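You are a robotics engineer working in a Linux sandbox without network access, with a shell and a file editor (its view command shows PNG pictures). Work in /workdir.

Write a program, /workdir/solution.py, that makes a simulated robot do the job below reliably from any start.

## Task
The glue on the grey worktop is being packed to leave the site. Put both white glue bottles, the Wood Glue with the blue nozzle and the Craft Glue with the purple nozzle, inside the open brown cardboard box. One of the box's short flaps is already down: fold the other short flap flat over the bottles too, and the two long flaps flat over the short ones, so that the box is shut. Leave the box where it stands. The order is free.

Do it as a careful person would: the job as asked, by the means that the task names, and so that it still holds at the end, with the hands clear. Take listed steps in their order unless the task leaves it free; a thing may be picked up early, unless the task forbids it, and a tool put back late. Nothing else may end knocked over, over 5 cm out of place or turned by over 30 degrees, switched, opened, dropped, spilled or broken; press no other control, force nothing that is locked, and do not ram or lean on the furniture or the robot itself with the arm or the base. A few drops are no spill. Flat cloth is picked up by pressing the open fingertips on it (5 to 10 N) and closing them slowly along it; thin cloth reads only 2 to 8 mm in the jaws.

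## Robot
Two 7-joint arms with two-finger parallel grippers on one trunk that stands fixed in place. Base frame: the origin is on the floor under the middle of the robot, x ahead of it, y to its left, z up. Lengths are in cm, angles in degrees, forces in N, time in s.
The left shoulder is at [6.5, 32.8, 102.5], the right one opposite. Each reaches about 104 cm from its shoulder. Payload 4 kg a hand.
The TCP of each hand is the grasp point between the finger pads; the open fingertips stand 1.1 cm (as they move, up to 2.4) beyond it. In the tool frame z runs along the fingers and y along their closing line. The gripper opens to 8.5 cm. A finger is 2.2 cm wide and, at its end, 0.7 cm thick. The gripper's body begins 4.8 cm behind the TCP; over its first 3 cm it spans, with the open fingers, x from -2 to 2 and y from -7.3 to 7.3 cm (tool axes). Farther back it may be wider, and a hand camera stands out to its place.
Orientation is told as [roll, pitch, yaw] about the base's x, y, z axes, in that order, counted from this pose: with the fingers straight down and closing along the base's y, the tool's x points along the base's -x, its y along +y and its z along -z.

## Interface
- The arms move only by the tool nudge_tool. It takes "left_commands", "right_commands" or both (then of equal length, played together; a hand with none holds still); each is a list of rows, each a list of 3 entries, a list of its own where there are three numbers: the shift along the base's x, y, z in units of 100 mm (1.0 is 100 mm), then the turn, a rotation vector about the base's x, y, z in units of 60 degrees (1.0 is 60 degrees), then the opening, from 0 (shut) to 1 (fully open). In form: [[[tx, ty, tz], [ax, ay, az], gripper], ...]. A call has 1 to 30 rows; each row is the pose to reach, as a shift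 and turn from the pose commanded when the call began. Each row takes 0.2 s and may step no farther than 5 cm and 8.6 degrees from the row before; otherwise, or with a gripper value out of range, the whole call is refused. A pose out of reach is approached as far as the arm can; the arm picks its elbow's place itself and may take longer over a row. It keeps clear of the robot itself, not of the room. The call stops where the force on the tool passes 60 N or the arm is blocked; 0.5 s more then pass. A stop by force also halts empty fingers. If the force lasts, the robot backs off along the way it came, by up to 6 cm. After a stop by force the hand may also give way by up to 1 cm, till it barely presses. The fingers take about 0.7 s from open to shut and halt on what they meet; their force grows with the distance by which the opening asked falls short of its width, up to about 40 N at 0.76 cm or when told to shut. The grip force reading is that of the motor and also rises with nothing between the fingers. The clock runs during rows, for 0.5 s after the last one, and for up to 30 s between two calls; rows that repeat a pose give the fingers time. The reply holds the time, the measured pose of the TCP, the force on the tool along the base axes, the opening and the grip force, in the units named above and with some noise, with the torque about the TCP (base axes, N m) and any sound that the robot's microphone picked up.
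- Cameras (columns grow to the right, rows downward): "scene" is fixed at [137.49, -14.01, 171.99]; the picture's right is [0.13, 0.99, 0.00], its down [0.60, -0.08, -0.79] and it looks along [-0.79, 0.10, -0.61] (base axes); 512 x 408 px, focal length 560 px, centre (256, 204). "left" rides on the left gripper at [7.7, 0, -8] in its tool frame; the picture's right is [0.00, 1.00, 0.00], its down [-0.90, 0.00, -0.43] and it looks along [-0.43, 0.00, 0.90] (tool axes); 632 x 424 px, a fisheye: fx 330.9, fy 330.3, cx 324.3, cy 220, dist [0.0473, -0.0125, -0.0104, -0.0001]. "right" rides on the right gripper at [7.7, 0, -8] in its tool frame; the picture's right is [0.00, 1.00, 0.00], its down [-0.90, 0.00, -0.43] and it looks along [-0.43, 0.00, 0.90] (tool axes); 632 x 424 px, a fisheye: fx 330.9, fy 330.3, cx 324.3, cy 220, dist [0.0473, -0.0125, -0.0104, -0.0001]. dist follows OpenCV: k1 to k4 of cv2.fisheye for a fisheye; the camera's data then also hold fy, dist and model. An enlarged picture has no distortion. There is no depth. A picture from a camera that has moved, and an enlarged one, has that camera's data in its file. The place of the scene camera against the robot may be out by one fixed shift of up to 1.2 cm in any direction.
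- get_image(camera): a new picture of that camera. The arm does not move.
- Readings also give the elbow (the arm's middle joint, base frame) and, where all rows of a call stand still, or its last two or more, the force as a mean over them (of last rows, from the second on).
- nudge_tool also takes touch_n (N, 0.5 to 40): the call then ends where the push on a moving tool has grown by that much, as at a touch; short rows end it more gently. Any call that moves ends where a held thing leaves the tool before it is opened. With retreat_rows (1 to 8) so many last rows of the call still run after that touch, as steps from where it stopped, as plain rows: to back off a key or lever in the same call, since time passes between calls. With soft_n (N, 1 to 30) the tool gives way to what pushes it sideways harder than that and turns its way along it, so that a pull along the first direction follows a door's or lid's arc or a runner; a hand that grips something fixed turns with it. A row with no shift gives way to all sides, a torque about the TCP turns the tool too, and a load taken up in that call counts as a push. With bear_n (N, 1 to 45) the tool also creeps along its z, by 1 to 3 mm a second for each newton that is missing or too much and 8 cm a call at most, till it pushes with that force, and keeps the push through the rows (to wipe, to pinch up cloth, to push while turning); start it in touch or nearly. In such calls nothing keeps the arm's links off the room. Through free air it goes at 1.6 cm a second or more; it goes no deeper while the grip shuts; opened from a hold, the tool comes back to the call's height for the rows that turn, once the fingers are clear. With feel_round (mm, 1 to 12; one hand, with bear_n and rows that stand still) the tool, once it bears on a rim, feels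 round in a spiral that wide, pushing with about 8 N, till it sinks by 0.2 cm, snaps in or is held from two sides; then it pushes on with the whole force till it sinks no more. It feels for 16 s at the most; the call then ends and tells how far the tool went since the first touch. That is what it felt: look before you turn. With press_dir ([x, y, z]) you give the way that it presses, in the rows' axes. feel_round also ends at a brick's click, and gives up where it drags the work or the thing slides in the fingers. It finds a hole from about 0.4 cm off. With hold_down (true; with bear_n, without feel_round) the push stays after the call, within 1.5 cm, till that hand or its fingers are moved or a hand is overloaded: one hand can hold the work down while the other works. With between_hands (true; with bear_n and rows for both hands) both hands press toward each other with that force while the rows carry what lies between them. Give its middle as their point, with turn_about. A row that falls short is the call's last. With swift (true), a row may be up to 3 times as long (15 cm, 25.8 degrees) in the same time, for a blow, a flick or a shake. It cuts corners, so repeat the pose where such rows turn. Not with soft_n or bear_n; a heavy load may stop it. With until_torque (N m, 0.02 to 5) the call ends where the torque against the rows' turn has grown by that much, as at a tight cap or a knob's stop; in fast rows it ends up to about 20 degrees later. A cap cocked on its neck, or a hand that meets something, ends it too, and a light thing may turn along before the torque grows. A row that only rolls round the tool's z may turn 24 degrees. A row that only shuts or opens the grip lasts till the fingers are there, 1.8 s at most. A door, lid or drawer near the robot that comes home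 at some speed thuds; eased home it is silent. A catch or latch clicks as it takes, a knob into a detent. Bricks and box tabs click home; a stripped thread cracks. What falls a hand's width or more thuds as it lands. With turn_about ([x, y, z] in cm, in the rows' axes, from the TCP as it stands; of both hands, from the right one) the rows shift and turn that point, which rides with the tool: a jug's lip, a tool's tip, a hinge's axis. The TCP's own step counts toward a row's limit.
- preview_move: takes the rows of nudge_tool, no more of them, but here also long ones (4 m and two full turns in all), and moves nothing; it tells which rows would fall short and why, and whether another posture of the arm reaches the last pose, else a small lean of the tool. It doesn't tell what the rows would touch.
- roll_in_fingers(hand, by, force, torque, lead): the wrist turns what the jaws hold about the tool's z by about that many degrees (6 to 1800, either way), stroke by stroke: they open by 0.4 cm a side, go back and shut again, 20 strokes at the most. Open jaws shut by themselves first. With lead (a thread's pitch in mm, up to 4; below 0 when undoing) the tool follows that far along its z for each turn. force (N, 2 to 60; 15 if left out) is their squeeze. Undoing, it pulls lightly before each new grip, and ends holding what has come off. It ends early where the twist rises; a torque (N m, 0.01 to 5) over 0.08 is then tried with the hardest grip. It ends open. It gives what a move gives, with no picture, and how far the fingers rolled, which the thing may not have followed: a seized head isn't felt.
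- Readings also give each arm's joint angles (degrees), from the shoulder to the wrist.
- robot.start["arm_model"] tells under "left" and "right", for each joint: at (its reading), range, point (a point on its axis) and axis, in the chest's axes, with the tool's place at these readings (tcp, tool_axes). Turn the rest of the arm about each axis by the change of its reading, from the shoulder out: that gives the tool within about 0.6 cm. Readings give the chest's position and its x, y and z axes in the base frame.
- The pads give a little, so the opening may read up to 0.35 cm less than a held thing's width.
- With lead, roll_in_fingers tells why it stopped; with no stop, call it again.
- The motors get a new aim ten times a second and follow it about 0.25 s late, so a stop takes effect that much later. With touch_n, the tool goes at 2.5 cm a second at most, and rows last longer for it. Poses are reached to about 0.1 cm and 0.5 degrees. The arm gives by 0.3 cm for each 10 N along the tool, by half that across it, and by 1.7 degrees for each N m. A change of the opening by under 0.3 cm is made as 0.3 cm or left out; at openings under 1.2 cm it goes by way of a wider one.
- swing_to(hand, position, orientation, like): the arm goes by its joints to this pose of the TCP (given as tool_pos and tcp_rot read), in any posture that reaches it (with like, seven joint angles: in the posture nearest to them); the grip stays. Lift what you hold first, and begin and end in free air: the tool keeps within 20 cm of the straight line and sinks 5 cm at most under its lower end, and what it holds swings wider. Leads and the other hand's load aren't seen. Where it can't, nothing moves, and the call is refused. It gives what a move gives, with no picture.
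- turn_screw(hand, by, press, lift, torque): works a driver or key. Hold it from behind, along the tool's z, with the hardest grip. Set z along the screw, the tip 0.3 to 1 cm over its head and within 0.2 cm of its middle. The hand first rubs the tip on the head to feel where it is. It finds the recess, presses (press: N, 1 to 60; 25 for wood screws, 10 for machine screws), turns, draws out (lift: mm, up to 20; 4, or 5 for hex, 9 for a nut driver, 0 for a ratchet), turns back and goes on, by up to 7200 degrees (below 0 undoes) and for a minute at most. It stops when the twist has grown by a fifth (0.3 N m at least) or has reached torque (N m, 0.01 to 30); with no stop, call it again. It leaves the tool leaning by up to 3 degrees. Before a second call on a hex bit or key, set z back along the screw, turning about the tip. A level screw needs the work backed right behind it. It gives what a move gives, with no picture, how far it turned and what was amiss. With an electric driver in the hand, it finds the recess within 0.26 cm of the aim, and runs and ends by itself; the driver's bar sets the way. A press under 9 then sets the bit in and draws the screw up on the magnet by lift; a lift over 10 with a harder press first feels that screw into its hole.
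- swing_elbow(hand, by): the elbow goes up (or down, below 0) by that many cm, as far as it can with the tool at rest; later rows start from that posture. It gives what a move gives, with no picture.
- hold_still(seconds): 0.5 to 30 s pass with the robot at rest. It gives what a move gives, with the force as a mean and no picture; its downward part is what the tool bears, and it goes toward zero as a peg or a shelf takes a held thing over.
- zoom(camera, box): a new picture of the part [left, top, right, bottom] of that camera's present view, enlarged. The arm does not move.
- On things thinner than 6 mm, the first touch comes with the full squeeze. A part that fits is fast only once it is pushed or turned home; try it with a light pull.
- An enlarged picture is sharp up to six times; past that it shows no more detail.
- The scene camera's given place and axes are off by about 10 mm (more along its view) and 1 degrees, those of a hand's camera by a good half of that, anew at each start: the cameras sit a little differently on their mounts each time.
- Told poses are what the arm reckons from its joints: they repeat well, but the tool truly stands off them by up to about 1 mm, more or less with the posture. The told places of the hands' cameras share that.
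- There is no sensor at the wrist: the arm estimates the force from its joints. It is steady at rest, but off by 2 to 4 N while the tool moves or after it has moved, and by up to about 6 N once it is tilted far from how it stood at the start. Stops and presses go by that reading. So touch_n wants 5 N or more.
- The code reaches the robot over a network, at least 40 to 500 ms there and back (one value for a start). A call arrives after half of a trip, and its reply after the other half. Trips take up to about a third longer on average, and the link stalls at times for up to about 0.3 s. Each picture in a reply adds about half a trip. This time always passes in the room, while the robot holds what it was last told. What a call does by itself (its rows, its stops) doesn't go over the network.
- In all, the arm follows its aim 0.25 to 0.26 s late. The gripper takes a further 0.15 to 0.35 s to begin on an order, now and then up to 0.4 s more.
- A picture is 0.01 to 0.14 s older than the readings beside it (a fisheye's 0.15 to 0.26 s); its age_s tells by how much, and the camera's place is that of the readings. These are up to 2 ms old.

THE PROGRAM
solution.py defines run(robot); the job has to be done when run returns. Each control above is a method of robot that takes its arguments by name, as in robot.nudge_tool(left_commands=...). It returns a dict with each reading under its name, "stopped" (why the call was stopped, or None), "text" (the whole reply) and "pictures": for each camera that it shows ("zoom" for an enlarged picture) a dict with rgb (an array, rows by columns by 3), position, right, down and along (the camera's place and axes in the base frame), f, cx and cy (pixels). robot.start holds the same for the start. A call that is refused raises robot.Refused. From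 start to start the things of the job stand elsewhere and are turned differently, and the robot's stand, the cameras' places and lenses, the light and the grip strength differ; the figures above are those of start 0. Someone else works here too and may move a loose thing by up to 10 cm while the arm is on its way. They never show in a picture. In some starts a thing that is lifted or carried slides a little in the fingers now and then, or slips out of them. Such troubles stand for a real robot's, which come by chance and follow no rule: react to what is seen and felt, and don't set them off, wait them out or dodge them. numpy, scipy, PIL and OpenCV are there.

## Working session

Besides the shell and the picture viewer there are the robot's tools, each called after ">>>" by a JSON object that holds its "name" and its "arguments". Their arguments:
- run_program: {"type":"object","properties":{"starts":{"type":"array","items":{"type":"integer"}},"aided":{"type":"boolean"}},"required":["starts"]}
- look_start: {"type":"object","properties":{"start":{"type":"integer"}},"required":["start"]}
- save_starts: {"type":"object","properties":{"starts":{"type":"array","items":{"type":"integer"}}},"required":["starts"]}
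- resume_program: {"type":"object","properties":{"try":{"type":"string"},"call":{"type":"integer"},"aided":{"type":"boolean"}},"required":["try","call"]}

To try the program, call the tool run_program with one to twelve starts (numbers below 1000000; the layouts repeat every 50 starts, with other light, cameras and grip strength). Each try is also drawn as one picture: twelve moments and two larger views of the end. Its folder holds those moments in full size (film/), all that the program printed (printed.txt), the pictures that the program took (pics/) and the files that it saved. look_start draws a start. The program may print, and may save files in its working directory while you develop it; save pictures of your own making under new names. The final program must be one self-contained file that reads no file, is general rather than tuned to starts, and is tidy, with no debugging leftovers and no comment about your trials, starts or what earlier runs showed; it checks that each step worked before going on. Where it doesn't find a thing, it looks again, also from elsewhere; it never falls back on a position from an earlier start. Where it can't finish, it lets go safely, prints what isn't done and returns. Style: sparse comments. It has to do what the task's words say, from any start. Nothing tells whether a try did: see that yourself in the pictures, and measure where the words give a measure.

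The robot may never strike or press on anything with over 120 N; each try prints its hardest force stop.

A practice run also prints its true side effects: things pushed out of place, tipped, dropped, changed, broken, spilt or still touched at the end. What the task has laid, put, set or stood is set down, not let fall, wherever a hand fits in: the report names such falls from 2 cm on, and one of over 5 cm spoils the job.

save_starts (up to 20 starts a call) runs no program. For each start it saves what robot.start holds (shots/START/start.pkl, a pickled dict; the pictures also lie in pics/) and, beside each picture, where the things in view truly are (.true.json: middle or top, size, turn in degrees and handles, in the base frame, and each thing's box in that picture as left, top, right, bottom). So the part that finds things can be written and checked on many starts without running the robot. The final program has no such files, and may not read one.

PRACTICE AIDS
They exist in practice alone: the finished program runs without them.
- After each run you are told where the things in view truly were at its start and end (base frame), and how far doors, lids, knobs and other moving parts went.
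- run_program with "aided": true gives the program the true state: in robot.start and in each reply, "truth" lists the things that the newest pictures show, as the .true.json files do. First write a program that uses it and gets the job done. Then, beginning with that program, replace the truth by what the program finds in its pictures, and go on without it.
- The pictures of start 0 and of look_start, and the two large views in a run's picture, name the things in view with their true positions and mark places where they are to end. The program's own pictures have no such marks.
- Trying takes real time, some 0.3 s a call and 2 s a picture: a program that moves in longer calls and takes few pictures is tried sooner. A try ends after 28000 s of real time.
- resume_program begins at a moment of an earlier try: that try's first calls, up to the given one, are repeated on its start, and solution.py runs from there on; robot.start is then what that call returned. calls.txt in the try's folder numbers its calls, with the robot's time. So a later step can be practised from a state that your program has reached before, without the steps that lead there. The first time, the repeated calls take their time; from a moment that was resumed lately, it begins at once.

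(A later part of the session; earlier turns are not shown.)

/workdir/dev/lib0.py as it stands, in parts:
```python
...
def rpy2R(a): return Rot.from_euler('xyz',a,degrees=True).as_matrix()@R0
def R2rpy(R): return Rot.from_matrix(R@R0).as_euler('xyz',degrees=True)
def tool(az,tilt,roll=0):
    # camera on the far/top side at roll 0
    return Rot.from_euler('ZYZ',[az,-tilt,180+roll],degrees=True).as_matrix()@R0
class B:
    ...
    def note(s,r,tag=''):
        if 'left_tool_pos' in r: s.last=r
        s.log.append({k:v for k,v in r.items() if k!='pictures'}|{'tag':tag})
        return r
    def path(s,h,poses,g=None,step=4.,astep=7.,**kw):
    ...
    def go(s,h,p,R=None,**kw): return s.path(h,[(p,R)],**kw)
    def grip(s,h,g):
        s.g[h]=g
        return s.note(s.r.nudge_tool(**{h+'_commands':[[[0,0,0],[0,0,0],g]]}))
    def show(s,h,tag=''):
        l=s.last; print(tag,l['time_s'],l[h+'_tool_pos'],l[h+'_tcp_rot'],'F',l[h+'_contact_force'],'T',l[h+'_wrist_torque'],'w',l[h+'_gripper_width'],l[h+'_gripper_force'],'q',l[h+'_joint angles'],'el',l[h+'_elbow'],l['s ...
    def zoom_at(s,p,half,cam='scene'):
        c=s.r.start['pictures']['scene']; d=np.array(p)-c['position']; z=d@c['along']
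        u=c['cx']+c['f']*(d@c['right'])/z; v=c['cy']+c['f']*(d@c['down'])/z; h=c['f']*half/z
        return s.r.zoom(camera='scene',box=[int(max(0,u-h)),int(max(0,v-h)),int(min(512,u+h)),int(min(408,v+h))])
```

```bash
cd /workdir; ls -R runs/004_start27 | head -60; cat runs/004_start27/calls.txt | cut -c1-200; grep -v "^\[{'name" runs/004_start27/printed.txt | cut -c1-700 | head -50
```

```text
runs/004_start27:
calls.txt
film
film.png
pics
printed.txt
solution.py

runs/004_start27/film:
00_0s.png
01_0s.png
02_6s.png
03_6s.png
04_6s.png
05_11s.png
06_11s.png
07_26s.png
08_26s.png
09_26s.png
10_26s.png
11_26s.png

runs/004_start27/pics:
000_left.json
000_left.png
000_right.json
000_right.png
000_scene.json
000_scene.png
001_zoom.json
001_zoom.png
005_zoom.json
005_zoom.png
007_zoom.json
007_zoom.png
009_zoom.json
009_zoom.png
012_zoom.json
012_zoom.png
014_left.json
014_left.png
018_left.json
018_left.png
1 0.2 s zoom
2 3.9 s nudge_tool
3 5.7 s nudge_tool
4 6.0 s zoom
5 7.8 s nudge_tool
6 8.2 s zoom
7 10.4 s nudge_tool
8 10.8 s zoom
9 12.8 s nudge_tool
10 13.2 s zoom
11 13.7 s preview_move
12 14.1 s get_image
13 15.4 s swing_elbow
14 25.6 s swing_to
15 25.9 s get_image
['Refused', 'start']
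dict_keys(['stopped', 'text', '3.53 times; it has an f, cx and cy of its own', 'truth', 'pictures']) 3.53 times; it has an f, cx and cy of its own {'position': array([ 58.86,  73.16, 163.54]), 'right': array([-0.9992, -0.04  ,  0.    ]), 'down': array([-0.0236,  0.591 , -0.8063]), 'along': array([ 0.0322, -0.8057, -0.5914]), 'f': 1744.4, 'cx': 480.2, 'cy': -312.3, 'age_s': 0.108, 'rgb': (408, 512, 3)}
 3.9 [37.11, 33.17, 127.78] [0.1, 0.1, 0.0] F [0.1, 1.0, -0.6] T [-0.09, 0.09, -0.27] w 8.53 0.0 q [-149.4, -6.4, -137.1, 57.7, -4.8, 117.6, -170.0] el [9.48, 29.02, 144.21] None
 5.7 [40.01, 31.55, 127.73] [0.2, -0.3, 0.0] F [-0.5, 1.3, -1.1] T [-0.46, 0.11, -0.02] w 8.53 0.0 q [-168.2, -8.7, -162.1, 53.9, -2.8, 117.4, -175.4] el [11.99, 29.9, 144.01] None
time_s: 5.7
left_tool_pos: [40.01, 31.55, 127.73]
left_tcp_rot: [0.2, -0.3, 0.0]
left_contact_force: [-0.5, 1.3, -1.1]
left_wrist_torque: [-0.46, 0.11, -0.02]
left_gripper_width: 8.53
left_gripper_force: 0.0
left_joint angles: [-168.2, -8.7, -162.1, 53.9, -2.8, 117.4, -175.4]
left_elbow: [11.99, 29.9, 144.01]
left hand out of reach, approached as far as the arm can: row 2 (row 2: joint 6, 7 at its end (1 is at the shoulder); short by 3.4 cm and 0.0 degrees)
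right_tool_pos: [37.37, -33.51, 112.91]
right_tcp_rot: [0.1, 0.0, -0.2]
right_contact_force: [0.6, 0.5, 1.3]
right_wrist_torque: [-0.18, -0.02, -0.17]
right_gripper_width: 8.53
right_gripper_force: 0.0
right_joint angles: [104.2, -27.6, 70.2, 92.9, 26.0, 96.4, 146.6]
right_elbow: [11.58, -51.1, 140.0]
left joints allow a turn about the tool's z of: [350.0, 0.0]
chest position: [-0.0, -0.0, 102.49]
chest axes: [[1.0, 0.0, 0.0], [0.0, 1.0, 0.0], [0.0, 0.0, 1.0]] []
 7.8 [42.31, 30.25, 127.61] [0.2, -0.5, -17.3] F [0.5, 0.5, 0.2] T [-0.29, 0.04, -0.09] w 8.53 0.1 q [-174.6, -11.6, -172.6, 50.3, -1.7, 117.7, -161.6] el [14.29, 30.39, 143.71] None
 10.4 [42.32, 30.27, 127.6] [0.2, -0.6, -17.2] F [0.8, 0.7, -0.2] T [-0.28, 0.06, -0.14] w 0.0 18.5 q [-174.5, -11.5, -172.5, 50.4, -1.7, 117.6, -161.7] el [14.29, 30.39, 143.71] None
 12.8 [43.87, 29.45, 127.4] [0.4, -1.0, -44.4] F [-0.1, 1.6, -1.1] T [-0.23, 0.09, -0.01] w 0.0 18.3 q [-173.8, -13.6, -172.1, 48.0, -2.6, 117.6, -135.4] el [15.69, 30.1, 143.41] None
{'stopped': None, 'text': 'left hand would fall short: row 1, 2 (row 1: joint 1, 3, 6 at its end (1 is at the shoulder); short by 18.8 cm and 0.0 degrees; no clear posture reaches the last pose from here)', 'left hand would fall short': 'row 1, 2 (row 1: joint 1, 3, 6 at its end (1 is at the shoulder); short by 18.8 cm and 0.0 degrees; no clear posture reaches the last pose from here)', 'truth': [{'name': 'glue bottle', 'centre': [70.2, 28.3, 98.7], 'size': [6.6, 4.2, 17.5], 'yaw': 51.0, 'tilt': 0, 'foot_top_z': [90.0, 107.5]}, {'name': 'cardboard box', 'centre': [72.7, -1.6, 101.3], 'size': [37.8, 27.8, 22.7], 'yaw': 79.0, 'tilt': 0, 'foot_top_z': [90.0, 112.7]}, {'name': 'glue bottle', 'ce
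dict_keys(['stopped', 'text', 'taken', 'truth', 'pictures']) taken
time_s: 15.4
left_tool_pos: [43.86, 29.45, 127.41]
left_tcp_rot: [0.4, -1.0, -44.3]
left_contact_force: [-0.3, 1.5, -1.1]
left_wrist_torque: [-0.21, 0.07, -0.02]
left_gripper_width: 0.0
left_gripper_force: 18.0
left_joint angles: [-173.8, -13.6, -172.1, 48.0, -2.6, 117.6, -135.4]
left_elbow: [15.69, 30.1, 143.41]
left hand out of reach, approached as far as the arm can: row 1
right_tool_pos: [37.37, -33.51, 112.91]
right_tcp_rot: [0.1, 0.0, -0.2]
right_contact_force: [0.6, 0.4, 1.6]
right_wrist_torque: [-0.25, 0.01, -0.15]
right_gripper_width: 8.53
right_gripper_force: 0.1
right_joint angles: [104.2, -27.6, 70.2, 92.9, 26.0, 96.4, 146.6]
right_elbow: [11.6, -51.1, 140.0]
chest position: [-0.0, -0.0, 102.49]
chest axes: [[1.0, 0.0, 0.0], [0.0, 1.0, 0.0], [0.0, 0.0, 1.0]]
```

```bash
cd /workdir; cat > dev/mont.py <<'E'
import sys
from PIL import Image, ImageDraw
def mont(files,out,cols=3,scale=1.0):
    ims=[Image.open(f).convert('RGB') for f in files]
    ims=[im.resize((int(im.width*scale),int(im.height*scale)),Image.LANCZOS) for im in ims]
    w=max(i.width for i in ims); h=max(i.height for i in ims)
    W=Image.new('RGB',(w*min(cols,len(ims)),h*((len(ims)+cols-1)//cols)))
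    for j,(f,im) in enumerate(zip(files,ims)):
        ImageDraw.Draw(im).text((3,3),'/'.join(f.split('/')[-3:]),fill=(255,255,0)); W.paste(im,((j%cols)*w,(j//cols)*h))
    W.save(out)
if __name__=='__main__':
    mont(sys.argv[3:],'/tmp/m.png',int(sys.argv[1]),float(sys.argv[2]))
E
python3 dev/mont.py 3 1 runs/004_start27/pics/{001,005,007,012}_zoom.png runs/004_start27/pics/018_left.png runs/004_start27/film/11_26s.png
```

```text
(no output)
```

View /tmp/m.png

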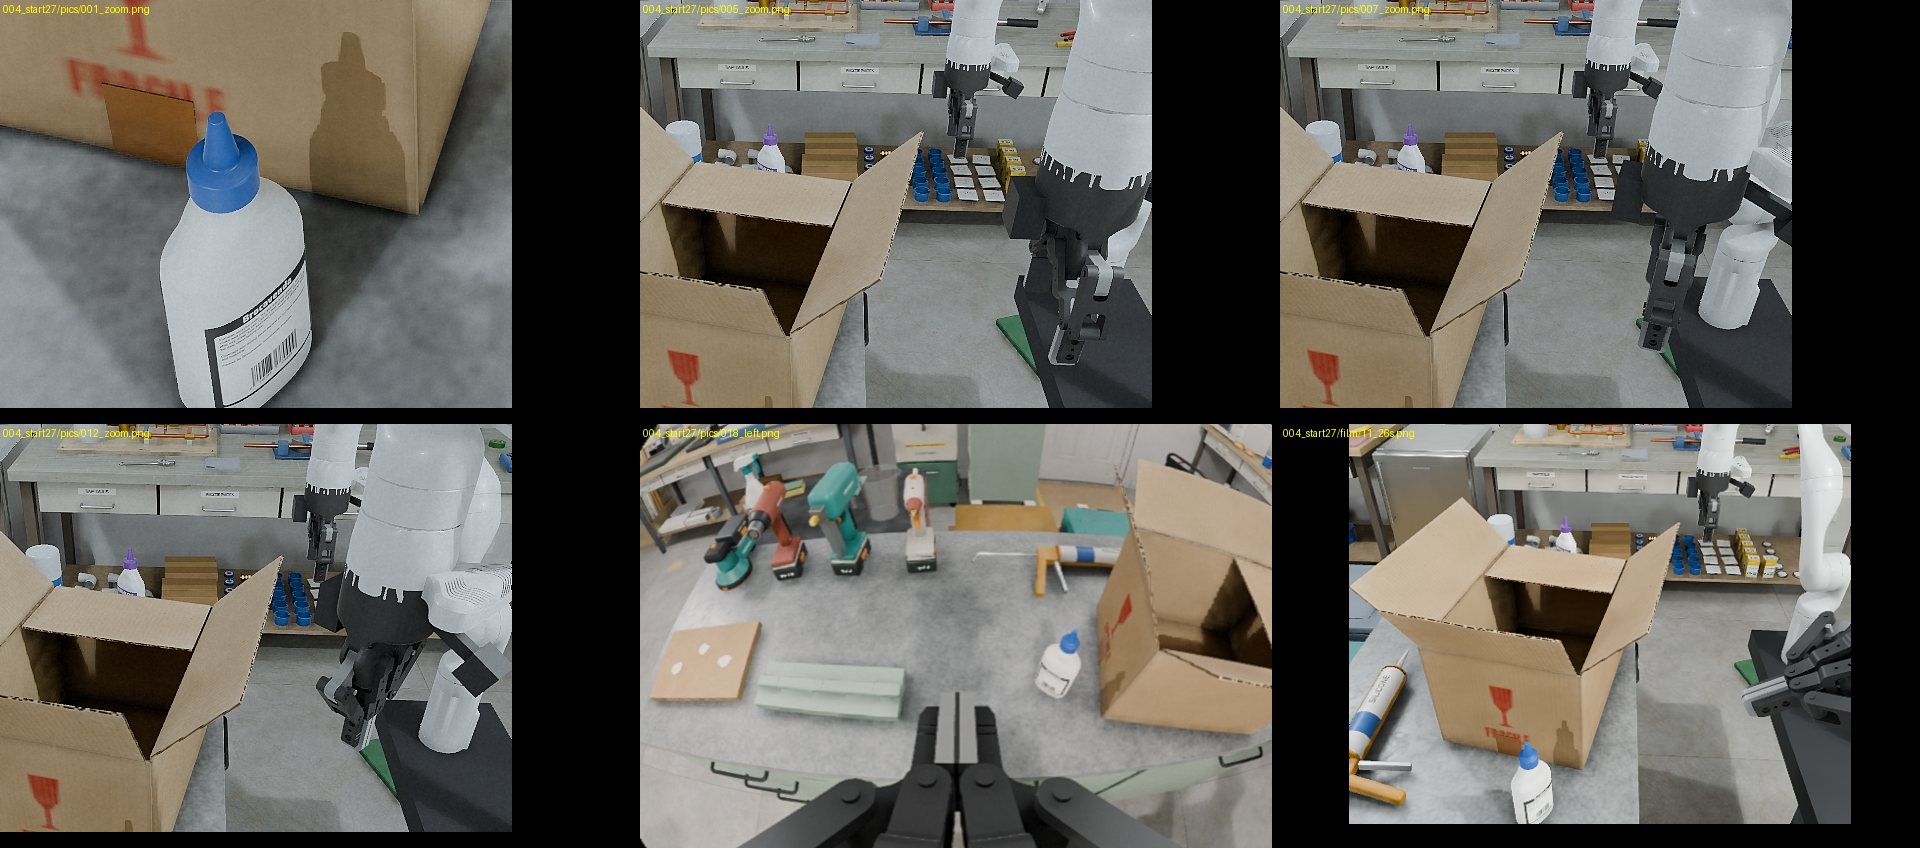

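```bash
cd /workdir; cat > dev/kin0.py <<'E'
class Arm:
    def __init__(s,start,h):
        m=start['arm_model'][h]; C=np.array(start['chest axes']).T; c=np.array(start['chest position'])
        s.P=np.array(m['point'])@C.T+c; s.A=np.array(m['axis'])@C.T; s.A/=np.linalg.norm(s.A,axis=1)[:,None]
        s.q0=np.radians(m['at']); s.lim=np.radians(m['range']); s.t0=C@m['tcp']+c; s.R0=rpy2R(start[h+'_tcp_rot'])
        s.K=np.array([np.cross(np.eye(3),a) for a in s.A]); s.K2=s.K@s.K
    def fk(s,q):
        d=np.atleast_2d(q)-s.q0; n=len(d); R=np.broadcast_to(np.eye(3),(n,3,3)); t=np.zeros((n,3))
        P=np.empty((n,7,3)); A=np.empty((n,7,3))
        for i in range(7):
            P[:,i]=R@s.P[i]+t; A[:,i]=R@s.A[i]
            R=R@(np.eye(3)+np.sin(d[:,i,None,None])*s.K[i]+(1-np.cos(d[:,i,None,None]))*s.K2[i]); t=P[:,i]-R@s.P[i]
        return R@s.t0+t,R@s.R0,P,A
    def ik(s,q,p,R,it=30):
        q=np.array(np.atleast_2d(q))
        for _ in range(it):
            t,Q,P,A=s.fk(q)
            e=np.concatenate([p-t,30*Rot.from_matrix(R@Q.transpose(0,2,1)).as_rotvec()],1)
            J=np.concatenate([np.cross(A,t[:,None]-P),30*A],2)
            dq=(J@np.linalg.solve(J.transpose(0,2,1)@J+4*np.eye(6),e[...,None]))[...,0]
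            dq*=np.minimum(1,.4/(np.abs(dq).max(1,keepdims=True)+1e-9))
            q=np.clip(q+dq,s.lim[:,0],s.lim[:,1])
        return q,np.linalg.norm(e,axis=1)
    def best(s,p,R):
        rng=np.random.default_rng(0); q=rng.uniform(s.lim[:,0],s.lim[:,1],(400,7))*.6
        q,e=s.ik(q,p,R,40); P=s.fk(q)[2]
        c=(q[:,[0,2,4,6]]**2).sum(1)-P[:,3,2]*.1+e*10
        return q[np.argmin(c)]
E
cat dev/lib0.py dev/kin0.py > solution.py; cat >> solution.py <<'E'
def run(robot):
    b=B(robot); arms={h:Arm(robot.start,h) for h in ('left','right')}
    T=lambda n:[t for t in b.last['truth'] if t['name']==n]
    def flaps(tag): print(tag,[(t['name'][14:],t['now']) for t in b.last['truth'] if 'now' in t],T('cardboard box'), b.last['time_s'],b.last['left_contact_force'])
    def swing(h,p,R):
        q=arms[h].best(np.array(p,float),R)
        b.note(robot.swing_to(hand=h,position=list(map(float,p)),orientation=R2rpy(R).tolist(),like=np.degrees(q).tolist()),'swing'); print('like',np.degrees(q).round(1)); b.show(h,'swing')
    swing('left',[48,50,138],tool(-10,60)); swing('right',[48,-45,130],tool(0,60))
    robot.get_image(camera='left'); robot.get_image(camera='right'); b.note(robot.hold_still(seconds=.5))
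    R=tool(-10,30); cap=np.array([68,-43.1,103.8]); g=cap-R[:,2]*1.0
    for f in np.linspace(0,1,6)[1:]:
        b.go('right',np.array([48,-45,130])*(1-f)+f*(g-R[:,2]*10),tool(-10*f,60-30*f))
    robot.get_image(camera='right')
    b.go('right',g,R); b.show('right','at'); robot.get_image(camera='right'); b.grip('right',0); b.show('right','grip'); b.zoom_at(cap,12)
    b.go('right',g+[0,0,8],R); b.show('right','lift'); print(T('glue bottle')); robot.get_image(camera='right')
    b.go('right',g+[0,0,20],tool(-10,75)); b.show('right','tilt'); print(T('glue bottle')); b.note(robot.hold_still(seconds=5));print(T('glue bottle')); b.zoom_at(cap+[0,0,20],22)
    b.go('right',g+[0,0,4],R); print(T('glue bottle'))
    r=b.go('right',g+[0,0,-1],R,touch_n=6,step=1); b.show('right','down'); print(r['text']); b.grip('right',1); b.go('right',g-R[:,2]*12); print(T('glue bottle'))
    # short flap
    y=np.radians(76); u=np.array([np.cos(y),np.sin(y),0]); v=np.array([-u[1],u[0],0]); H=np.array([74.4,15.6,112.7]); Z=np.array([0,0,1.])
    def pose(a,off=0,r=10):
        e=u*np.sin(np.radians(a))+Z*np.cos(np.radians(a)); n=u*np.cos(np.radians(a))-Z*np.sin(np.radians(a))
        R=tool(-60,np.interp(a,[-90,0,40],[35,70,80])); return H+v*3+e*r+n*(off+.8)-R[:,2]*2.0,R
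    b.grip('left',0)
    b.go('left',pose(30,8)[0]+[0,0,10],pose(30)[1]); b.go('left',*pose(30,4)); flaps('pre'); b.show('left')
    a0=30
    for a in (0,-30,-60,-80,-91):
        b.path('left',[pose(x) for x in np.linspace(a0,a,5)]); flaps(f'push {a}'); b.show('left')
        b.go('left',*pose(a,4)); flaps('  back'); b.note(robot.hold_still(seconds=4)); flaps('  wait'); a0=a+20
    b.go('left',pose(-90)[0]+[-10,10,20],tool(-40,70)); flaps('end'); b.note(robot.hold_still(seconds=20)); flaps('  wait')
    robot.get_image(camera='left')
    pickle.dump(b.log,open('log.pkl','wb'))
E
```

```text
(no output)
```

>>> {"name": "run_program", "arguments": {"starts": [21], "aided": true}}

```text
start 21: the program ran to its end; ended at 107 s after 45 calls; force stops 0; side effects: none; picture: runs/005_start21/film.png
truly, at the start (base frame, cm): glue bottle middle [65.3, 49.8, 98.7], turned -62.0 degrees; cardboard box middle [69.9, -2.6, 101.3], turned 76.0 degrees; glue bottle middle [68.0, -43.1, 98.7], turned -151.0 degrees; cardboard box right flap middle [75.2, 18.9, 118.7], turned to 30.1 degrees (shut -90.0, open 60.0); cardboard box back flap middle [51.9, 1.8, 118.0], turned to 45.2 degrees (shut -90.0, open 60.0); cardboard box front flap middle [87.9, -7.0, 118.0], turned to 45.2 degrees (shut -90.0, open 60.0); cardboard box left flap middle [67.1, -14.1, 112.7], turned to -90.0 degrees (shut -90.0, open 60.0)
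truly, at the end (base frame, cm): glue bottle middle [65.3, 49.8, 98.7], turned -62.0 degrees; cardboard box middle [69.9, -2.6, 101.4], turned 76.0 degrees; glue bottle middle [67.1, -42.5, 98.8], turned -151.0 degrees; cardboard box right flap middle [72.7, 8.9, 112.8], turned to -90.0 degrees (shut -90.0, open 60.0); cardboard box back flap middle [51.9, 1.8, 118.0], turned to 45.3 degrees (shut -90.0, open 60.0); cardboard box front flap middle [87.9, -7.0, 118.0], turned to 45.3 degrees (shut -90.0, open 60.0); lid middle [89.0, -43.0, 107.3], turned 90.0 degrees; cardboard box left flap middle [67.1, -14.1, 112.8], turned to -90.0 degrees (shut -90.0, open 60.0); spray can middle [89.0, -43.0, 98.9], turned 90.0 degrees
truly, parts that move: cardboard box right flap turns from -90 (shut) to 60 (open) degrees: 30.1 at the start, -90 to 30.1 on the way, -90 at the end; cardboard box back flap turns from -90 (shut) to 60 (open) degrees: 45.2 at the start, 45.2 to 45.3 on the way, 45.3 at the end; cardboard box front flap turns from -90 (shut) to 60 (open) degrees: 45.2 at the start, 45.2 to 45.3 on the way, 45.3 at the end; cardboard box left flap turns from -90 (shut) to 60 (open) degrees: -90 at the start, -90 to -90 on the way, -90 at the end; moisture meter switch slides from 0 (shut) to 12 (open) mm: 0 at the start, 0 to 0 on the way, 0 at the end; sealant gun trigger slides from 0 (shut) to 28 (open) mm: -0 at the start, -0 to -0 on the way, -0 at the end; sealant gun rod slides from 0 (shut) to 135 (open) mm: 0 at the start, 0 to 0 on the way, 0 at the end; cordless glue gun trigger slides from 0 (shut) to 16 (open) mm: -0 at the start, -0 to -0 on the way, -0 at the end
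ght flap', -81.3), ('back flap', 45.2), ('front flap', 45.2), ('left flap', -90.0), ('igger', -0.0)] [{'name': 'cardboard box', 'centre': [69.9, -2.6, 101.4], 'size': [37.8, 27.8, 22.7], 'yaw': 76.0, 'tilt': 0, 'foot_top_z': [90.0, 112.7]}] 72.2 [0.1, 0.8, -0.9]
 72.2 [68.48, 7.97, 116.87] [-0.1, 39.0, 120.2] F [0.1, 0.8, -0.9] T [-0.31, -0.06, 0.24] w 0.0 23.9 q [22.6, 32.5, 29.4, 54.7, -49.7, 77.1, 63.1] el [27.41, 24.79, 137.78] None
  back [('right flap', -81.3), ('back flap', 45.2), ('front flap', 45.2), ('left flap', -90.0), ('igger', -0.0)] [{'name': 'cardboard box', 'centre': [69.9, -2.6, 101.4], 'size': [37.8, 27.8, 22.7], 'yaw': 76.0, 'tilt': 0, 'foot_top_z': [90.0, 112.7]}] 73.2 [1.5, 0.9, 0.1]
  wait [('right flap', -81.3), ('back flap', 45.2), ('front flap', 45.2), ('left flap', -90.0), ('igger', -0.0)] [{'name': 'cardboard box', 'centre': [69.9, -2.6, 101.4], 'size': [37.8, 27.8, 22.7], 'yaw': 76.0, 'tilt': 0, 'foot_top_z': [90.0, 112.7]}] 77.7 [0.9, 0.9, 0.0]
push -91 [('right flap', -90.0), ('back flap', 45.3), ('front flap', 45.2), ('left flap', -90.0), ('igger', -0.0)] [{'name': 'cardboard box', 'centre': [69.9, -2.6, 101.4], 'size': [37.8, 27.8, 22.7], 'yaw': 76.0, 'tilt': 0, 'foot_top_z': [90.0, 112.7]}] 79.5 [1.9, 0.0, 3.9]
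 79.5 [68.49, 7.52, 115.35] [-0.7, 35.3, 119.5] F [1.9, 0.0, 3.9] T [-0.39, 0.06, 0.03] w 0.0 18.8 q [24.5, 34.4, 31.2, 52.3, -47.6, 78.8, 61.4] el [28.19, 23.61, 137.0] None
  back [('right flap', -90.0), ('back flap', 45.3), ('front flap', 45.3), ('left flap', -90.0), ('igger', -0.0)] [{'name': 'cardboard box', 'centre': [69.9, -2.6, 101.4], 'size': [37.8, 27.8, 22.7], 'yaw': 76.0, 'tilt': 0, 'foot_top_z': [90.0, 112.7]}] 80.4 [0.5, 1.9, 0.5]
  wait [('right flap', -90.0), ('back flap', 45.3), ('front flap', 45.3), ('left flap', -90.0), ('igger', -0.0)] [{'name': 'cardboard box', 'centre': [69.9, -2.6, 101.4], 'size': [37.8, 27.8, 22.7], 'yaw': 76.0, 'tilt': 0, 'foot_top_z': [90.0, 112.7]}] 84.9 [0.5, 1.7, 0.0]
end [('right flap', -90.0), ('back flap', 45.3), ('front flap', 45.3), ('left flap', -90.0)] [{'name': 'cardboard box', 'centre': [69.9, -2.6, 101.4], 'size': [37.8, 27.8, 22.7], 'yaw': 76.0, 'tilt': 0, 'foot_top_z': [90.0, 112.7]}] 86.7 [0.6, 1.8, 2.2]
  wait [('right flap', -90.0), ('back flap', 45.3), ('front flap', 45.3), ('left flap', -90.0)] [{'name': 'cardboard box', 'centre': [69.9, -2.6, 101.4], 'size': [37.8, 27.8, 22.7], 'yaw': 76.0, 'tilt': 0, 'foot_top_z': [90.0, 112.7]}] 107.3 [0.8, 1.8, 2.3]
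```

```bash
cd /workdir; grep -v -E "^(left_|right_|chest)" runs/005_start21/printed.txt | sed -e "s/'name': //g; s/'size': \[[^]]*\], //g; s/('back flap.*'cardboard box',//" | cut -c1-330 | head -48; cat runs/005_start21/calls.txt | head -22 | tr '\n' ';'; ls runs/005_start21/pics/*png; python3 dev/mont.py 3 1 $(ls runs/005_start21/pics/*png | tail -8)
```

```text
like [-11.5  -7.1  35.7  78.8 -45.9  73.1  58.2]
swing 10.5 [48.04, 49.95, 138.0] [0.0, 59.9, 169.9] F [2.1, 0.9, 0.5] T [0.0, 0.18, 0.17] w 8.53 0.0 q [-14.4, -6.7, 33.5, 78.7, -46.7, 73.7, 58.7] el [1.42, 32.51, 144.3] None
like [ 11.5 -21.7  28.7 102.4 -12.4  40.1  26.3]
swing 17.5 [47.99, -45.02, 130.07] [0.4, 60.1, -179.6] F [-3.1, -0.6, 1.4] T [-0.02, 0.3, -0.03] w 8.53 0.0 q [10.9, -21.7, 28.4, 102.4, -12.8, 40.1, 26.8] el [-8.89, -36.5, 141.7] None
at 24.9 [67.6, -43.05, 104.63] [0.2, 30.2, 170.1] F [-2.9, -0.9, -0.3] T [0.07, -0.3, -0.06] w 8.53 0.1 q [4.6, 24.1, 20.6, 84.6, -13.6, 42.9, 9.7] el [23.39, -32.2, 140.81] None
grip 26.6 [67.57, -43.03, 104.63] [0.2, 30.2, 170.1] F [-2.9, -0.7, -0.4] T [0.09, -0.3, -0.01] w 2.99 29.0 q [4.6, 24.1, 20.6, 84.8, -13.6, 42.8, 9.7] el [23.39, -32.2, 140.81] None
lift 27.8 [67.47, -42.98, 112.61] [0.2, 29.8, 170.1] F [-1.9, -0.5, -3.3] T [0.05, -0.06, 0.1] w 2.99 28.8 q [4.8, 22.0, 21.8, 72.8, -11.3, 57.0, 7.0] el [22.02, -32.2, 141.4] None
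[{'glue bottle', 'centre': [65.3, 49.8, 98.7], 'yaw': -62.0, 'tilt': 0, 'foot_top_z': [90.0, 107.5]}, {'glue bottle', 'centre': [67.9, -43.0, 106.7], 'yaw': -151.0, 'tilt': 1, 'foot_top_z': [97.9, 115.5]}]
tilt 30.1 [67.52, -43.0, 124.65] [-0.4, 74.8, 169.6] F [-4.0, -2.7, 0.7] T [0.16, 0.94, 0.26] w 2.99 28.6 q [-13.5, 4.6, -5.1, 107.2, -13.4, -6.8, 13.2] el [9.08, -34.3, 144.4] None
[{'glue bottle', 'centre': [65.3, 49.8, 98.7], 'yaw': -62.0, 'tilt': 0, 'foot_top_z': [90.0, 107.5]}, {'glue bottle', 'centre': [71.8, -43.7, 120.6], 'yaw': -143.0, 'tilt': 41, 'foot_top_z': [111.5, 129.7]}]
[{'glue bottle', 'centre': [65.3, 49.8, 98.7], 'yaw': -62.0, 'tilt': 0, 'foot_top_z': [90.0, 107.5]}, {'glue bottle', 'centre': [71.8, -43.7, 120.6], 'yaw': -143.0, 'tilt': 41, 'foot_top_z': [111.5, 129.8]}]
[{'glue bottle', 'centre': [65.3, 49.8, 98.7], 'yaw': -62.0, 'tilt': 0, 'foot_top_z': [90.0, 107.5]}, {'glue bottle', 'centre': [67.7, -43.0, 102.8], 'yaw': -151.0, 'tilt': 4, 'foot_top_z': [93.8, 111.7]}]
STOPPED stopped in row 6 (right hand): the force on the tool changed by as much as was asked; the commanded pose now lies on the row's line, as far along as the tool got
down 40.6 [67.58, -43.03, 104.8] [-0.4, 30.0, 169.6] F [-2.9, -1.8, -1.1] T [0.22, -0.3, 0.21] w 2.99 28.9 q [5.1, 24.2, 21.9, 84.3, -15.0, 43.6, 10.5] el [23.39, -31.97, 140.79] stopped in row 6 (right hand): the force on the tool changed by as much as was asked; the commanded pose now lies on the row's line, as far along as th
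time_s: 40.6
right joints allow a turn about the tool's z of: [220.0, -220.0]
stopped in row 6 (right hand): the force on the tool changed by as much as was asked; the commanded pose now lies on the row's line, as far along as the tool got
[{'glue bottle', 'centre': [65.3, 49.8, 98.7], 'yaw': -62.0, 'tilt': 0, 'foot_top_z': [90.0, 107.5]}, {'glue bottle', 'centre': [67.2, -42.5, 98.8], 'yaw': -151.0, 'tilt': 0, 'foot_top_z': [90.0, 107.5]}]
pre [('right flap', 30.1),  'centre': [69.9, -2.6, 101.3], 'yaw': 76.0, 'tilt': 0, 'foot_top_z': [90.0, 112.7]}] 49.1 [0.8, 1.6, 1.6]
 49.1 [72.72, 26.86, 119.39] [-1.2, 77.6, 119.0] F [0.8, 1.6, 1.6] T [0.0, 0.27, 0.33] w 0.0 23.3 q [-10.2, 37.8, 20.8, 72.0, -91.1, 86.9, 107.5] el [31.51, 38.1, 135.6] None
push 0 [('right flap', -0.7),  'centre': [69.9, -2.6, 101.4], 'yaw': 76.0, 'tilt': 0, 'foot_top_z': [90.0, 112.7]}] 50.7 [0.8, 0.9, -0.9]
 50.7 [70.72, 18.73, 123.36] [0.1, 69.7, 120.0] F [0.8, 0.9, -0.9] T [-0.15, 0.16, 0.24] w 0.0 23.4 q [0.3, 29.6, 22.1, 71.2, -81.8, 78.4, 95.2] el [27.0, 33.51, 138.99] None
  back [('right flap', -0.7),  'centre': [69.9, -2.6, 101.4], 'yaw': 76.0, 'tilt': 0, 'foot_top_z': [90.0, 112.7]}] 51.6 [0.6, -0.1, 0.0]
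  wait [('right flap', -0.7),  'centre': [69.9, -2.6, 101.4], 'yaw': 76.0, 'tilt': 0, 'foot_top_z': [90.0, 112.7]}] 56.2 [0.9, -0.2, 0.2]
push -30 [('right flap', -30.4),  'centre': [69.9, -2.6, 101.4], 'yaw': 76.0, 'tilt': 0, 'foot_top_z': [90.0, 112.7]}] 57.7 [1.0, 1.3, 0.1]
 57.7 [69.64, 13.65, 122.8] [-0.5, 58.6, 119.9] F [1.0, 1.3, 0.1] T [-0.23, 0.12, 0.23] w 0.0 23.7 q [10.4, 27.5, 25.6, 66.1, -69.2, 74.4, 82.0] el [25.51, 29.98, 139.69] None
  back [('right flap', -30.4),  'centre': [69.9, -2.6, 101.4], 'yaw': 76.0, 'tilt': 0, 'foot_top_z': [90.0, 112.7]}] 58.5 [2.2, 1.3, -1.4]
  wait [('right flap', -30.4),  'centre': [69.9, -2.6, 101.4], 'yaw': 76.0, 'tilt': 0, 'foot_top_z': [90.0, 112.7]}] 63.0 [1.3, 1.8, -1.2]
push -60 [('right flap', -60.6),  'centre': [69.9, -2.6, 101.4], 'yaw': 76.0, 'tilt': 0, 'foot_top_z': [90.0, 112.7]}] 65.0 [1.7, 1.0, 1.5]
 65.0 [68.76, 9.57, 119.85] [0.0, 46.5, 119.9] F [1.7, 1.0, 1.5] T [-0.06, 0.26, 0.04] w 0.0 23.5 q [19.1, 30.0, 29.2, 58.5, -57.1, 76.0, 69.4] el [26.31, 26.61, 138.79] None
  back [('right flap', -60.6),  'centre': [69.9, -2.6, 101.4], 'yaw': 76.0, 'tilt': 0, 'foot_top_z': [90.0, 112.7]}] 65.9 [0.0, 1.1, -0.2]
  wait [('right flap', -60.6),  'centre': [69.9, -2.6, 101.4], 'yaw': 76.0, 'tilt': 0, 'foot_top_z': [90.0, 112.7]}] 70.4 [0.0, 1.1, -0.5]
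push -80 [('right flap', -81.3),  'centre': [69.9, -2.6, 101.4], 'yaw': 76.0, 'tilt': 0, 'foot_top_z': [90.0, 112.7]}] 72.2 [0.1, 0.8, -0.9]
 72.2 [68.48, 7.97, 116.87] [-0.1, 39.0, 120.2] F [0.1, 0.8, -0.9] T [-0.31, -0.06, 0.24] w 0.0 23.9 q [22.6, 32.5, 29.4, 54.7, -49.7, 77.1, 63.1] el [27.41, 24.79, 137.78] None
  back [('right flap', -81.3),  'centre': [69.9, -2.6, 101.4], 'yaw': 76.0, 'tilt': 0, 'foot_top_z': [90.0, 112.7]}] 73.2 [1.5, 0.9, 0.1]
  wait [('right flap', -81.3),  'centre': [69.9, -2.6, 101.4], 'yaw': 76.0, 'tilt': 0, 'foot_top_z': [90.0, 112.7]}] 77.7 [0.9, 0.9, 0.0]
push -91 [('right flap', -90.0),  'centre': [69.9, -2.6, 101.4], 'yaw': 76.0, 'tilt': 0, 'foot_top_z': [90.0, 112.7]}] 79.5 [1.9, 0.0, 3.9]
 79.5 [68.49, 7.52, 115.35] [-0.7, 35.3, 119.5] F [1.9, 0.0, 3.9] T [-0.39, 0.06, 0.03] w 0.0 18.8 q [24.5, 34.4, 31.2, 52.3, -47.6, 78.8, 61.4] el [28.19, 23.61, 137.0] None
  back [('right flap', -90.0),  'centre': [69.9, -2.6, 101.4], 'yaw': 76.0, 'tilt': 0, 'foot_top_z': [90.0, 112.7]}] 80.4 [0.5, 1.9, 0.5]
  wait [('right flap', -90.0),  'centre': [69.9, -2.6, 101.4], 'yaw': 76.0, 'tilt': 0, 'foot_top_z': [90.0, 112.7]}] 84.9 [0.5, 1.7, 0.0]
end [('right flap', -90.0),  'centre': [69.9, -2.6, 101.4], 'yaw': 76.0, 'tilt': 0, 'foot_top_z': [90.0, 112.7]}] 86.7 [0.6, 1.8, 2.2]
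  wait [('right flap', -90.0),  'centre': [69.9, -2.6, 101.4], 'yaw': 76.0, 'tilt': 0, 'foot_top_z': [90.0, 112.7]}] 107.3 [0.8, 1.8, 2.3]
1 10.5 s swing_to;2 17.5 s swing_to;3 17.5 s get_image;4 17.6 s get_image;5 18.7 s hold_still;6 19.7 s nudge_tool;7 20.6 s nudge_tool;8 21.6 s nudge_tool;9 22.7 s nudge_tool;10 23.6 s nudge_tool;11 23.7 s get_image;12 24.9 s nudge_tool;13 24.9 s get_image;14 26.6 s nudge_tool;15 26.6 s zoom;16 27.8 s nudge_tool;17 27.9 s get_image;18 30.1 s nudge_tool;19 35.6 s hold_still;20 35.7 s zoom;21 37.9 s nudge_tool;22 40.6 s nudge_tool;runs/005_start21/pics/000_left.png
runs/005_start21/pics/000_right.png
runs/005_start21/pics/000_scene.png
runs/005_start21/pics/005_left.png
runs/005_start21/pics/006_right.png
runs/005_start21/pics/014_right.png
runs/005_start21/pics/016_right.png
runs/005_start21/pics/018_zoom.png
runs/005_start21/pics/021_right.png
runs/005_start21/pics/025_zoom.png
runs/005_start21/pics/058_left.png
```

View /tmp/m.png

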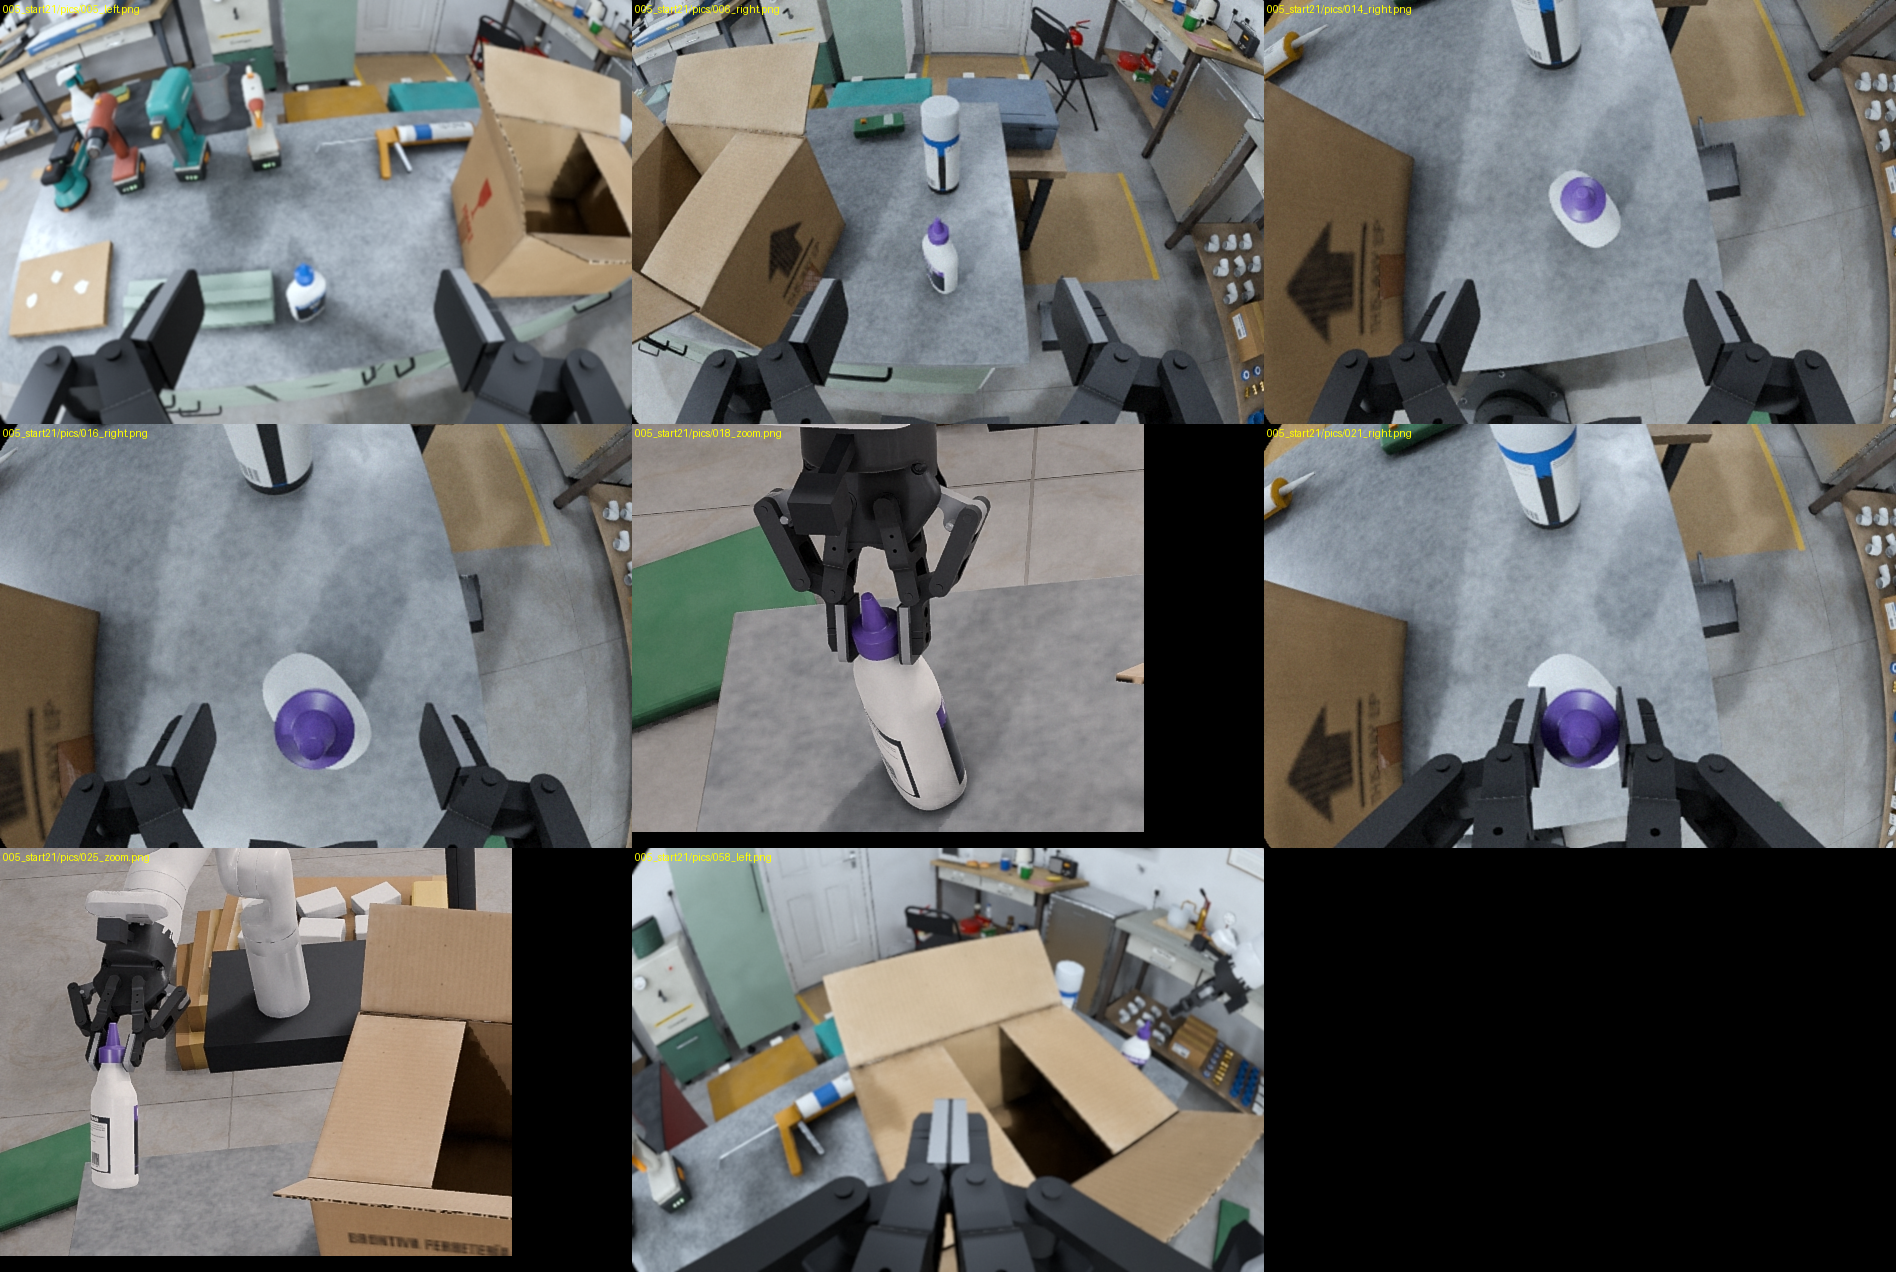

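```bash
cd /workdir; cat dev/lib0.py dev/kin0.py > /tmp/t.py; cat >> /tmp/t.py <<'E'
log=pickle.load(open('runs/005_start21/log.pkl','rb')); st=pickle.load(open('shots/21/start.pkl','rb'))
np.set_printoptions(precision=1,suppress=True,linewidth=200)
for h in ('right','left'):
    a=Arm(st,h); prev=None
    for l in log:
        q=np.radians(l[h+'_joint angles']); t,R,P,A=a.fk(q)
        if prev is not None and l['tag']=='nudge' and np.abs(q-prev).max()>.05:
            t0,Q0,_,_=a.fk(prev); rv=Rot.from_matrix(R[0]@Q0[0].T).as_rotvec(); qq=prev
            for f in np.linspace(0,1,11)[1:]: qq,e=a.ik(qq,t0+(t-t0)*f,Rot.from_rotvec(rv*f).as_matrix()@Q0[0],4)
            print(h[0],'dq',np.degrees(q-prev),'err',np.degrees(qq[0]-q),'elb',a.fk(qq)[2][0,3]-P[0,3],'fk',np.round(np.linalg.norm(t[0]-l[h+'_tool_pos']),2))
        prev=q
E
python3 /tmp/t.py
```

```text
r dq [-2.1  6.8 -2.8 -2.   1.8  1.3 -5.1] err [-0.  0. -0. -0. -0.  0.  0.] elb [0. 0. 0.] fk 0.08
r dq [-0.4  6.8 -0.7 -2.6  0.1  1.7 -3. ] err [ 0.2 -0.   0.2  0.   0.1 -0.  -0.1] elb [-0. -0. -0.] fk 0.1
r dq [-0.3  7.  -2.2 -4.2  3.9  2.9 -7. ] err [ 0.4 -0.   0.4  0.   0.  -0.  -0. ] elb [-0. -0. -0.] fk 0.07
r dq [ 0.   7.9  0.2 -5.4 -1.   3.8 -2.6] err [ 0.  0.  0.  0. -0.  0.  0.] elb [ 0.  0. -0.] fk 0.09
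r dq [-0.3  7.9  0.1 -6.6 -1.1  5.3 -3.1] err [ 0.1  0.   0.2  0.  -0.1  0.   0.1] elb [ 0.  0. -0.] fk 0.05
r dq [ -3.2   9.4  -2.4   2.9  -4.5 -12.1   3.7] err [ 0.2  0.   0.4  0.  -0.3  0.   0.2] elb [ 0.   0.1 -0. ] fk 0.08
r dq [  0.2  -2.1   1.2 -12.    2.3  14.2  -2.7] err [ 0.2  0.   0.4  0.  -0.2  0.   0.2] elb [ 0.   0.1 -0. ] fk 0.08
r dq [-18.3 -17.4 -26.9  34.4  -2.1 -63.8   6.2] err [11.8 -0.3 12.6  0.3  6.4  0.2 -7.1] elb [0.1 0.7 0. ] fk 0.04
r dq [ 21.4  17.8  29.8 -27.5  -2.4  56.3  -1.5] err [-4.7 -0.4 -7.2 -0.2  4.4 -0.5 -3.2] elb [-0.3 -1.3  0.1] fk 0.09
r dq [-1.1  1.7 -1.3  4.5 -1.6 -5.6  1.1] err [ 0.2  0.   0.3  0.  -0.2  0.   0.2] elb [ 0.   0.1 -0. ] fk 0.12
r dq [  3.5 -11.    1.9  -3.7   6.4  13.7  -4.8] err [ 0.4  0.   0.6  0.  -0.2  0.   0.2] elb [ 0.   0.1 -0. ] fk 0.11
l dq [ -0.7  45.4 -13.1 -23.6 -43.4  17.6  33.4] err [ 1.1  0.2  2.4  0.1 -1.5  0.9 -0. ] elb [ 0.3 -0.4 -0.1] fk 0.05
l dq [ 4.9 -0.9  0.3 16.9 -0.9 -4.5 15.4] err [-0.5 -0.1 -0.9 -0.   0.5 -0.4  0. ] elb [-0.1  0.2  0. ] fk 0.08
l dq [ 10.5  -8.2   1.3  -0.8   9.3  -8.5 -12.3] err [ 0.7  0.1  1.2  0.  -0.5  0.5  0.1] elb [ 0.1 -0.2 -0. ] fk 0.06
l dq [-3.9  3.   1.8 -4.4 -1.6  5.2 -0.4] err [-0.8 -0.1 -1.5 -0.   0.8 -0.6 -0.1] elb [-0.1  0.3  0.1] fk 0.06
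l dq [ 13.9  -5.    1.7  -0.8  14.2  -9.1 -12.8] err [ 0.9  0.2  1.7  0.  -0.8  0.6  0.2] elb [ 0.1 -0.3 -0.1] fk 0.04
l dq [-5.1  2.3 -0.1 -7.8 -0.2  6.6 -2.9] err [ 0.2  0.   0.5  0.  -0.3  0.2  0.1] elb [ 0.  -0.1 -0. ] fk 0.06
l dq [13.8  0.2  3.7  0.  12.3 -4.9 -9.8] err [-0.2 -0.  -0.4 -0.   0.2 -0.1 -0.1] elb [-0.   0.1  0. ] fk 0.03
l dq [-3.9  1.2 -0.2 -8.3 -0.2  6.2 -3.6] err [ 0.2  0.   0.5  0.  -0.3  0.1  0.1] elb [ 0.  -0.1 -0. ] fk 0.06
l dq [ 7.4  1.4  0.4  4.4  7.6 -5.  -2.7] err [ 0.7  0.2  1.6  0.  -1.   0.4  0.4] elb [ 0.  -0.3 -0.1] fk 0.05
l dq [ -2.    1.7   2.2 -10.1  -1.8   7.9  -4.1] err [-0.8 -0.2 -2.1 -0.1  1.4 -0.5 -0.4] elb [-0.   0.3  0.1] fk 0.05
l dq [ 3.9  0.3 -0.4  7.4  3.8 -6.1  2.2] err [ 0.5  0.1  1.3  0.  -0.8  0.3  0.3] elb [ 0.  -0.2 -0.1] fk 0.09
l dq [-2.   1.3 -0.3 -9.   0.3  6.5 -5.5] err [ 0.2  0.1  0.6  0.  -0.4  0.1  0.1] elb [ 0.  -0.1 -0. ] fk 0.09
l dq [  3.7 -38.2   0.5  47.  -13.1 -35.6  13.1] err [-0.4  0.  -0.4 -0.  -0.   0.   0. ] elb [ 0. -0.  0.] fk 0.07
```

```bash
cd /workdir; cat dev/lib0.py dev/kin0.py > solution.py; cat >> solution.py <<'E'
def run(robot):
    b=B(robot); arms={h:Arm(robot.start,h) for h in ('left','right')}
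    def swing(h,p,R):
        q=arms[h].best(np.array(p,float),R)
        b.note(robot.swing_to(hand=h,position=list(map(float,p)),orientation=R2rpy(R).tolist(),like=np.degrees(q).tolist()),'swing'); b.show(h,'swing')
    swing('left',[50,45,140],tool(0,70))
    c=robot.start['pictures']['scene']['position']; P=np.array([70,26,136.]); out=[]
    w=P-[11,0,0]-c; w/=np.linalg.norm(w); z=np.array([1,0,0.]); z-=w*(w@z); z/=np.linalg.norm(z)
    Rs=np.column_stack([np.cross(w,z),w,z]); Rt=np.column_stack([-w,np.cross(z,-w),z])
    if Rs[2,0]<0: Rs=Rs@np.diag([-1,-1,1])
    for R,g in ((Rs,1),(Rt,1),(Rt,0),(Rs,0)):
        b.go('left',P,R); b.grip('left',g); b.go('left',P,R); b.note(robot.hold_still(seconds=1)); b.show('left')
        r=b.zoom_at(P-z*14,19); out.append((r['pictures']['zoom'],b.pose('left'),b.last['left_gripper_width']))
    r=robot.get_image(camera='scene'); out.append((r['pictures']['scene'],b.pose('left'),b.last['left_joint angles']))
    pickle.dump(out,open('hand.pkl','wb'))
E
```

```text
(no output)
```

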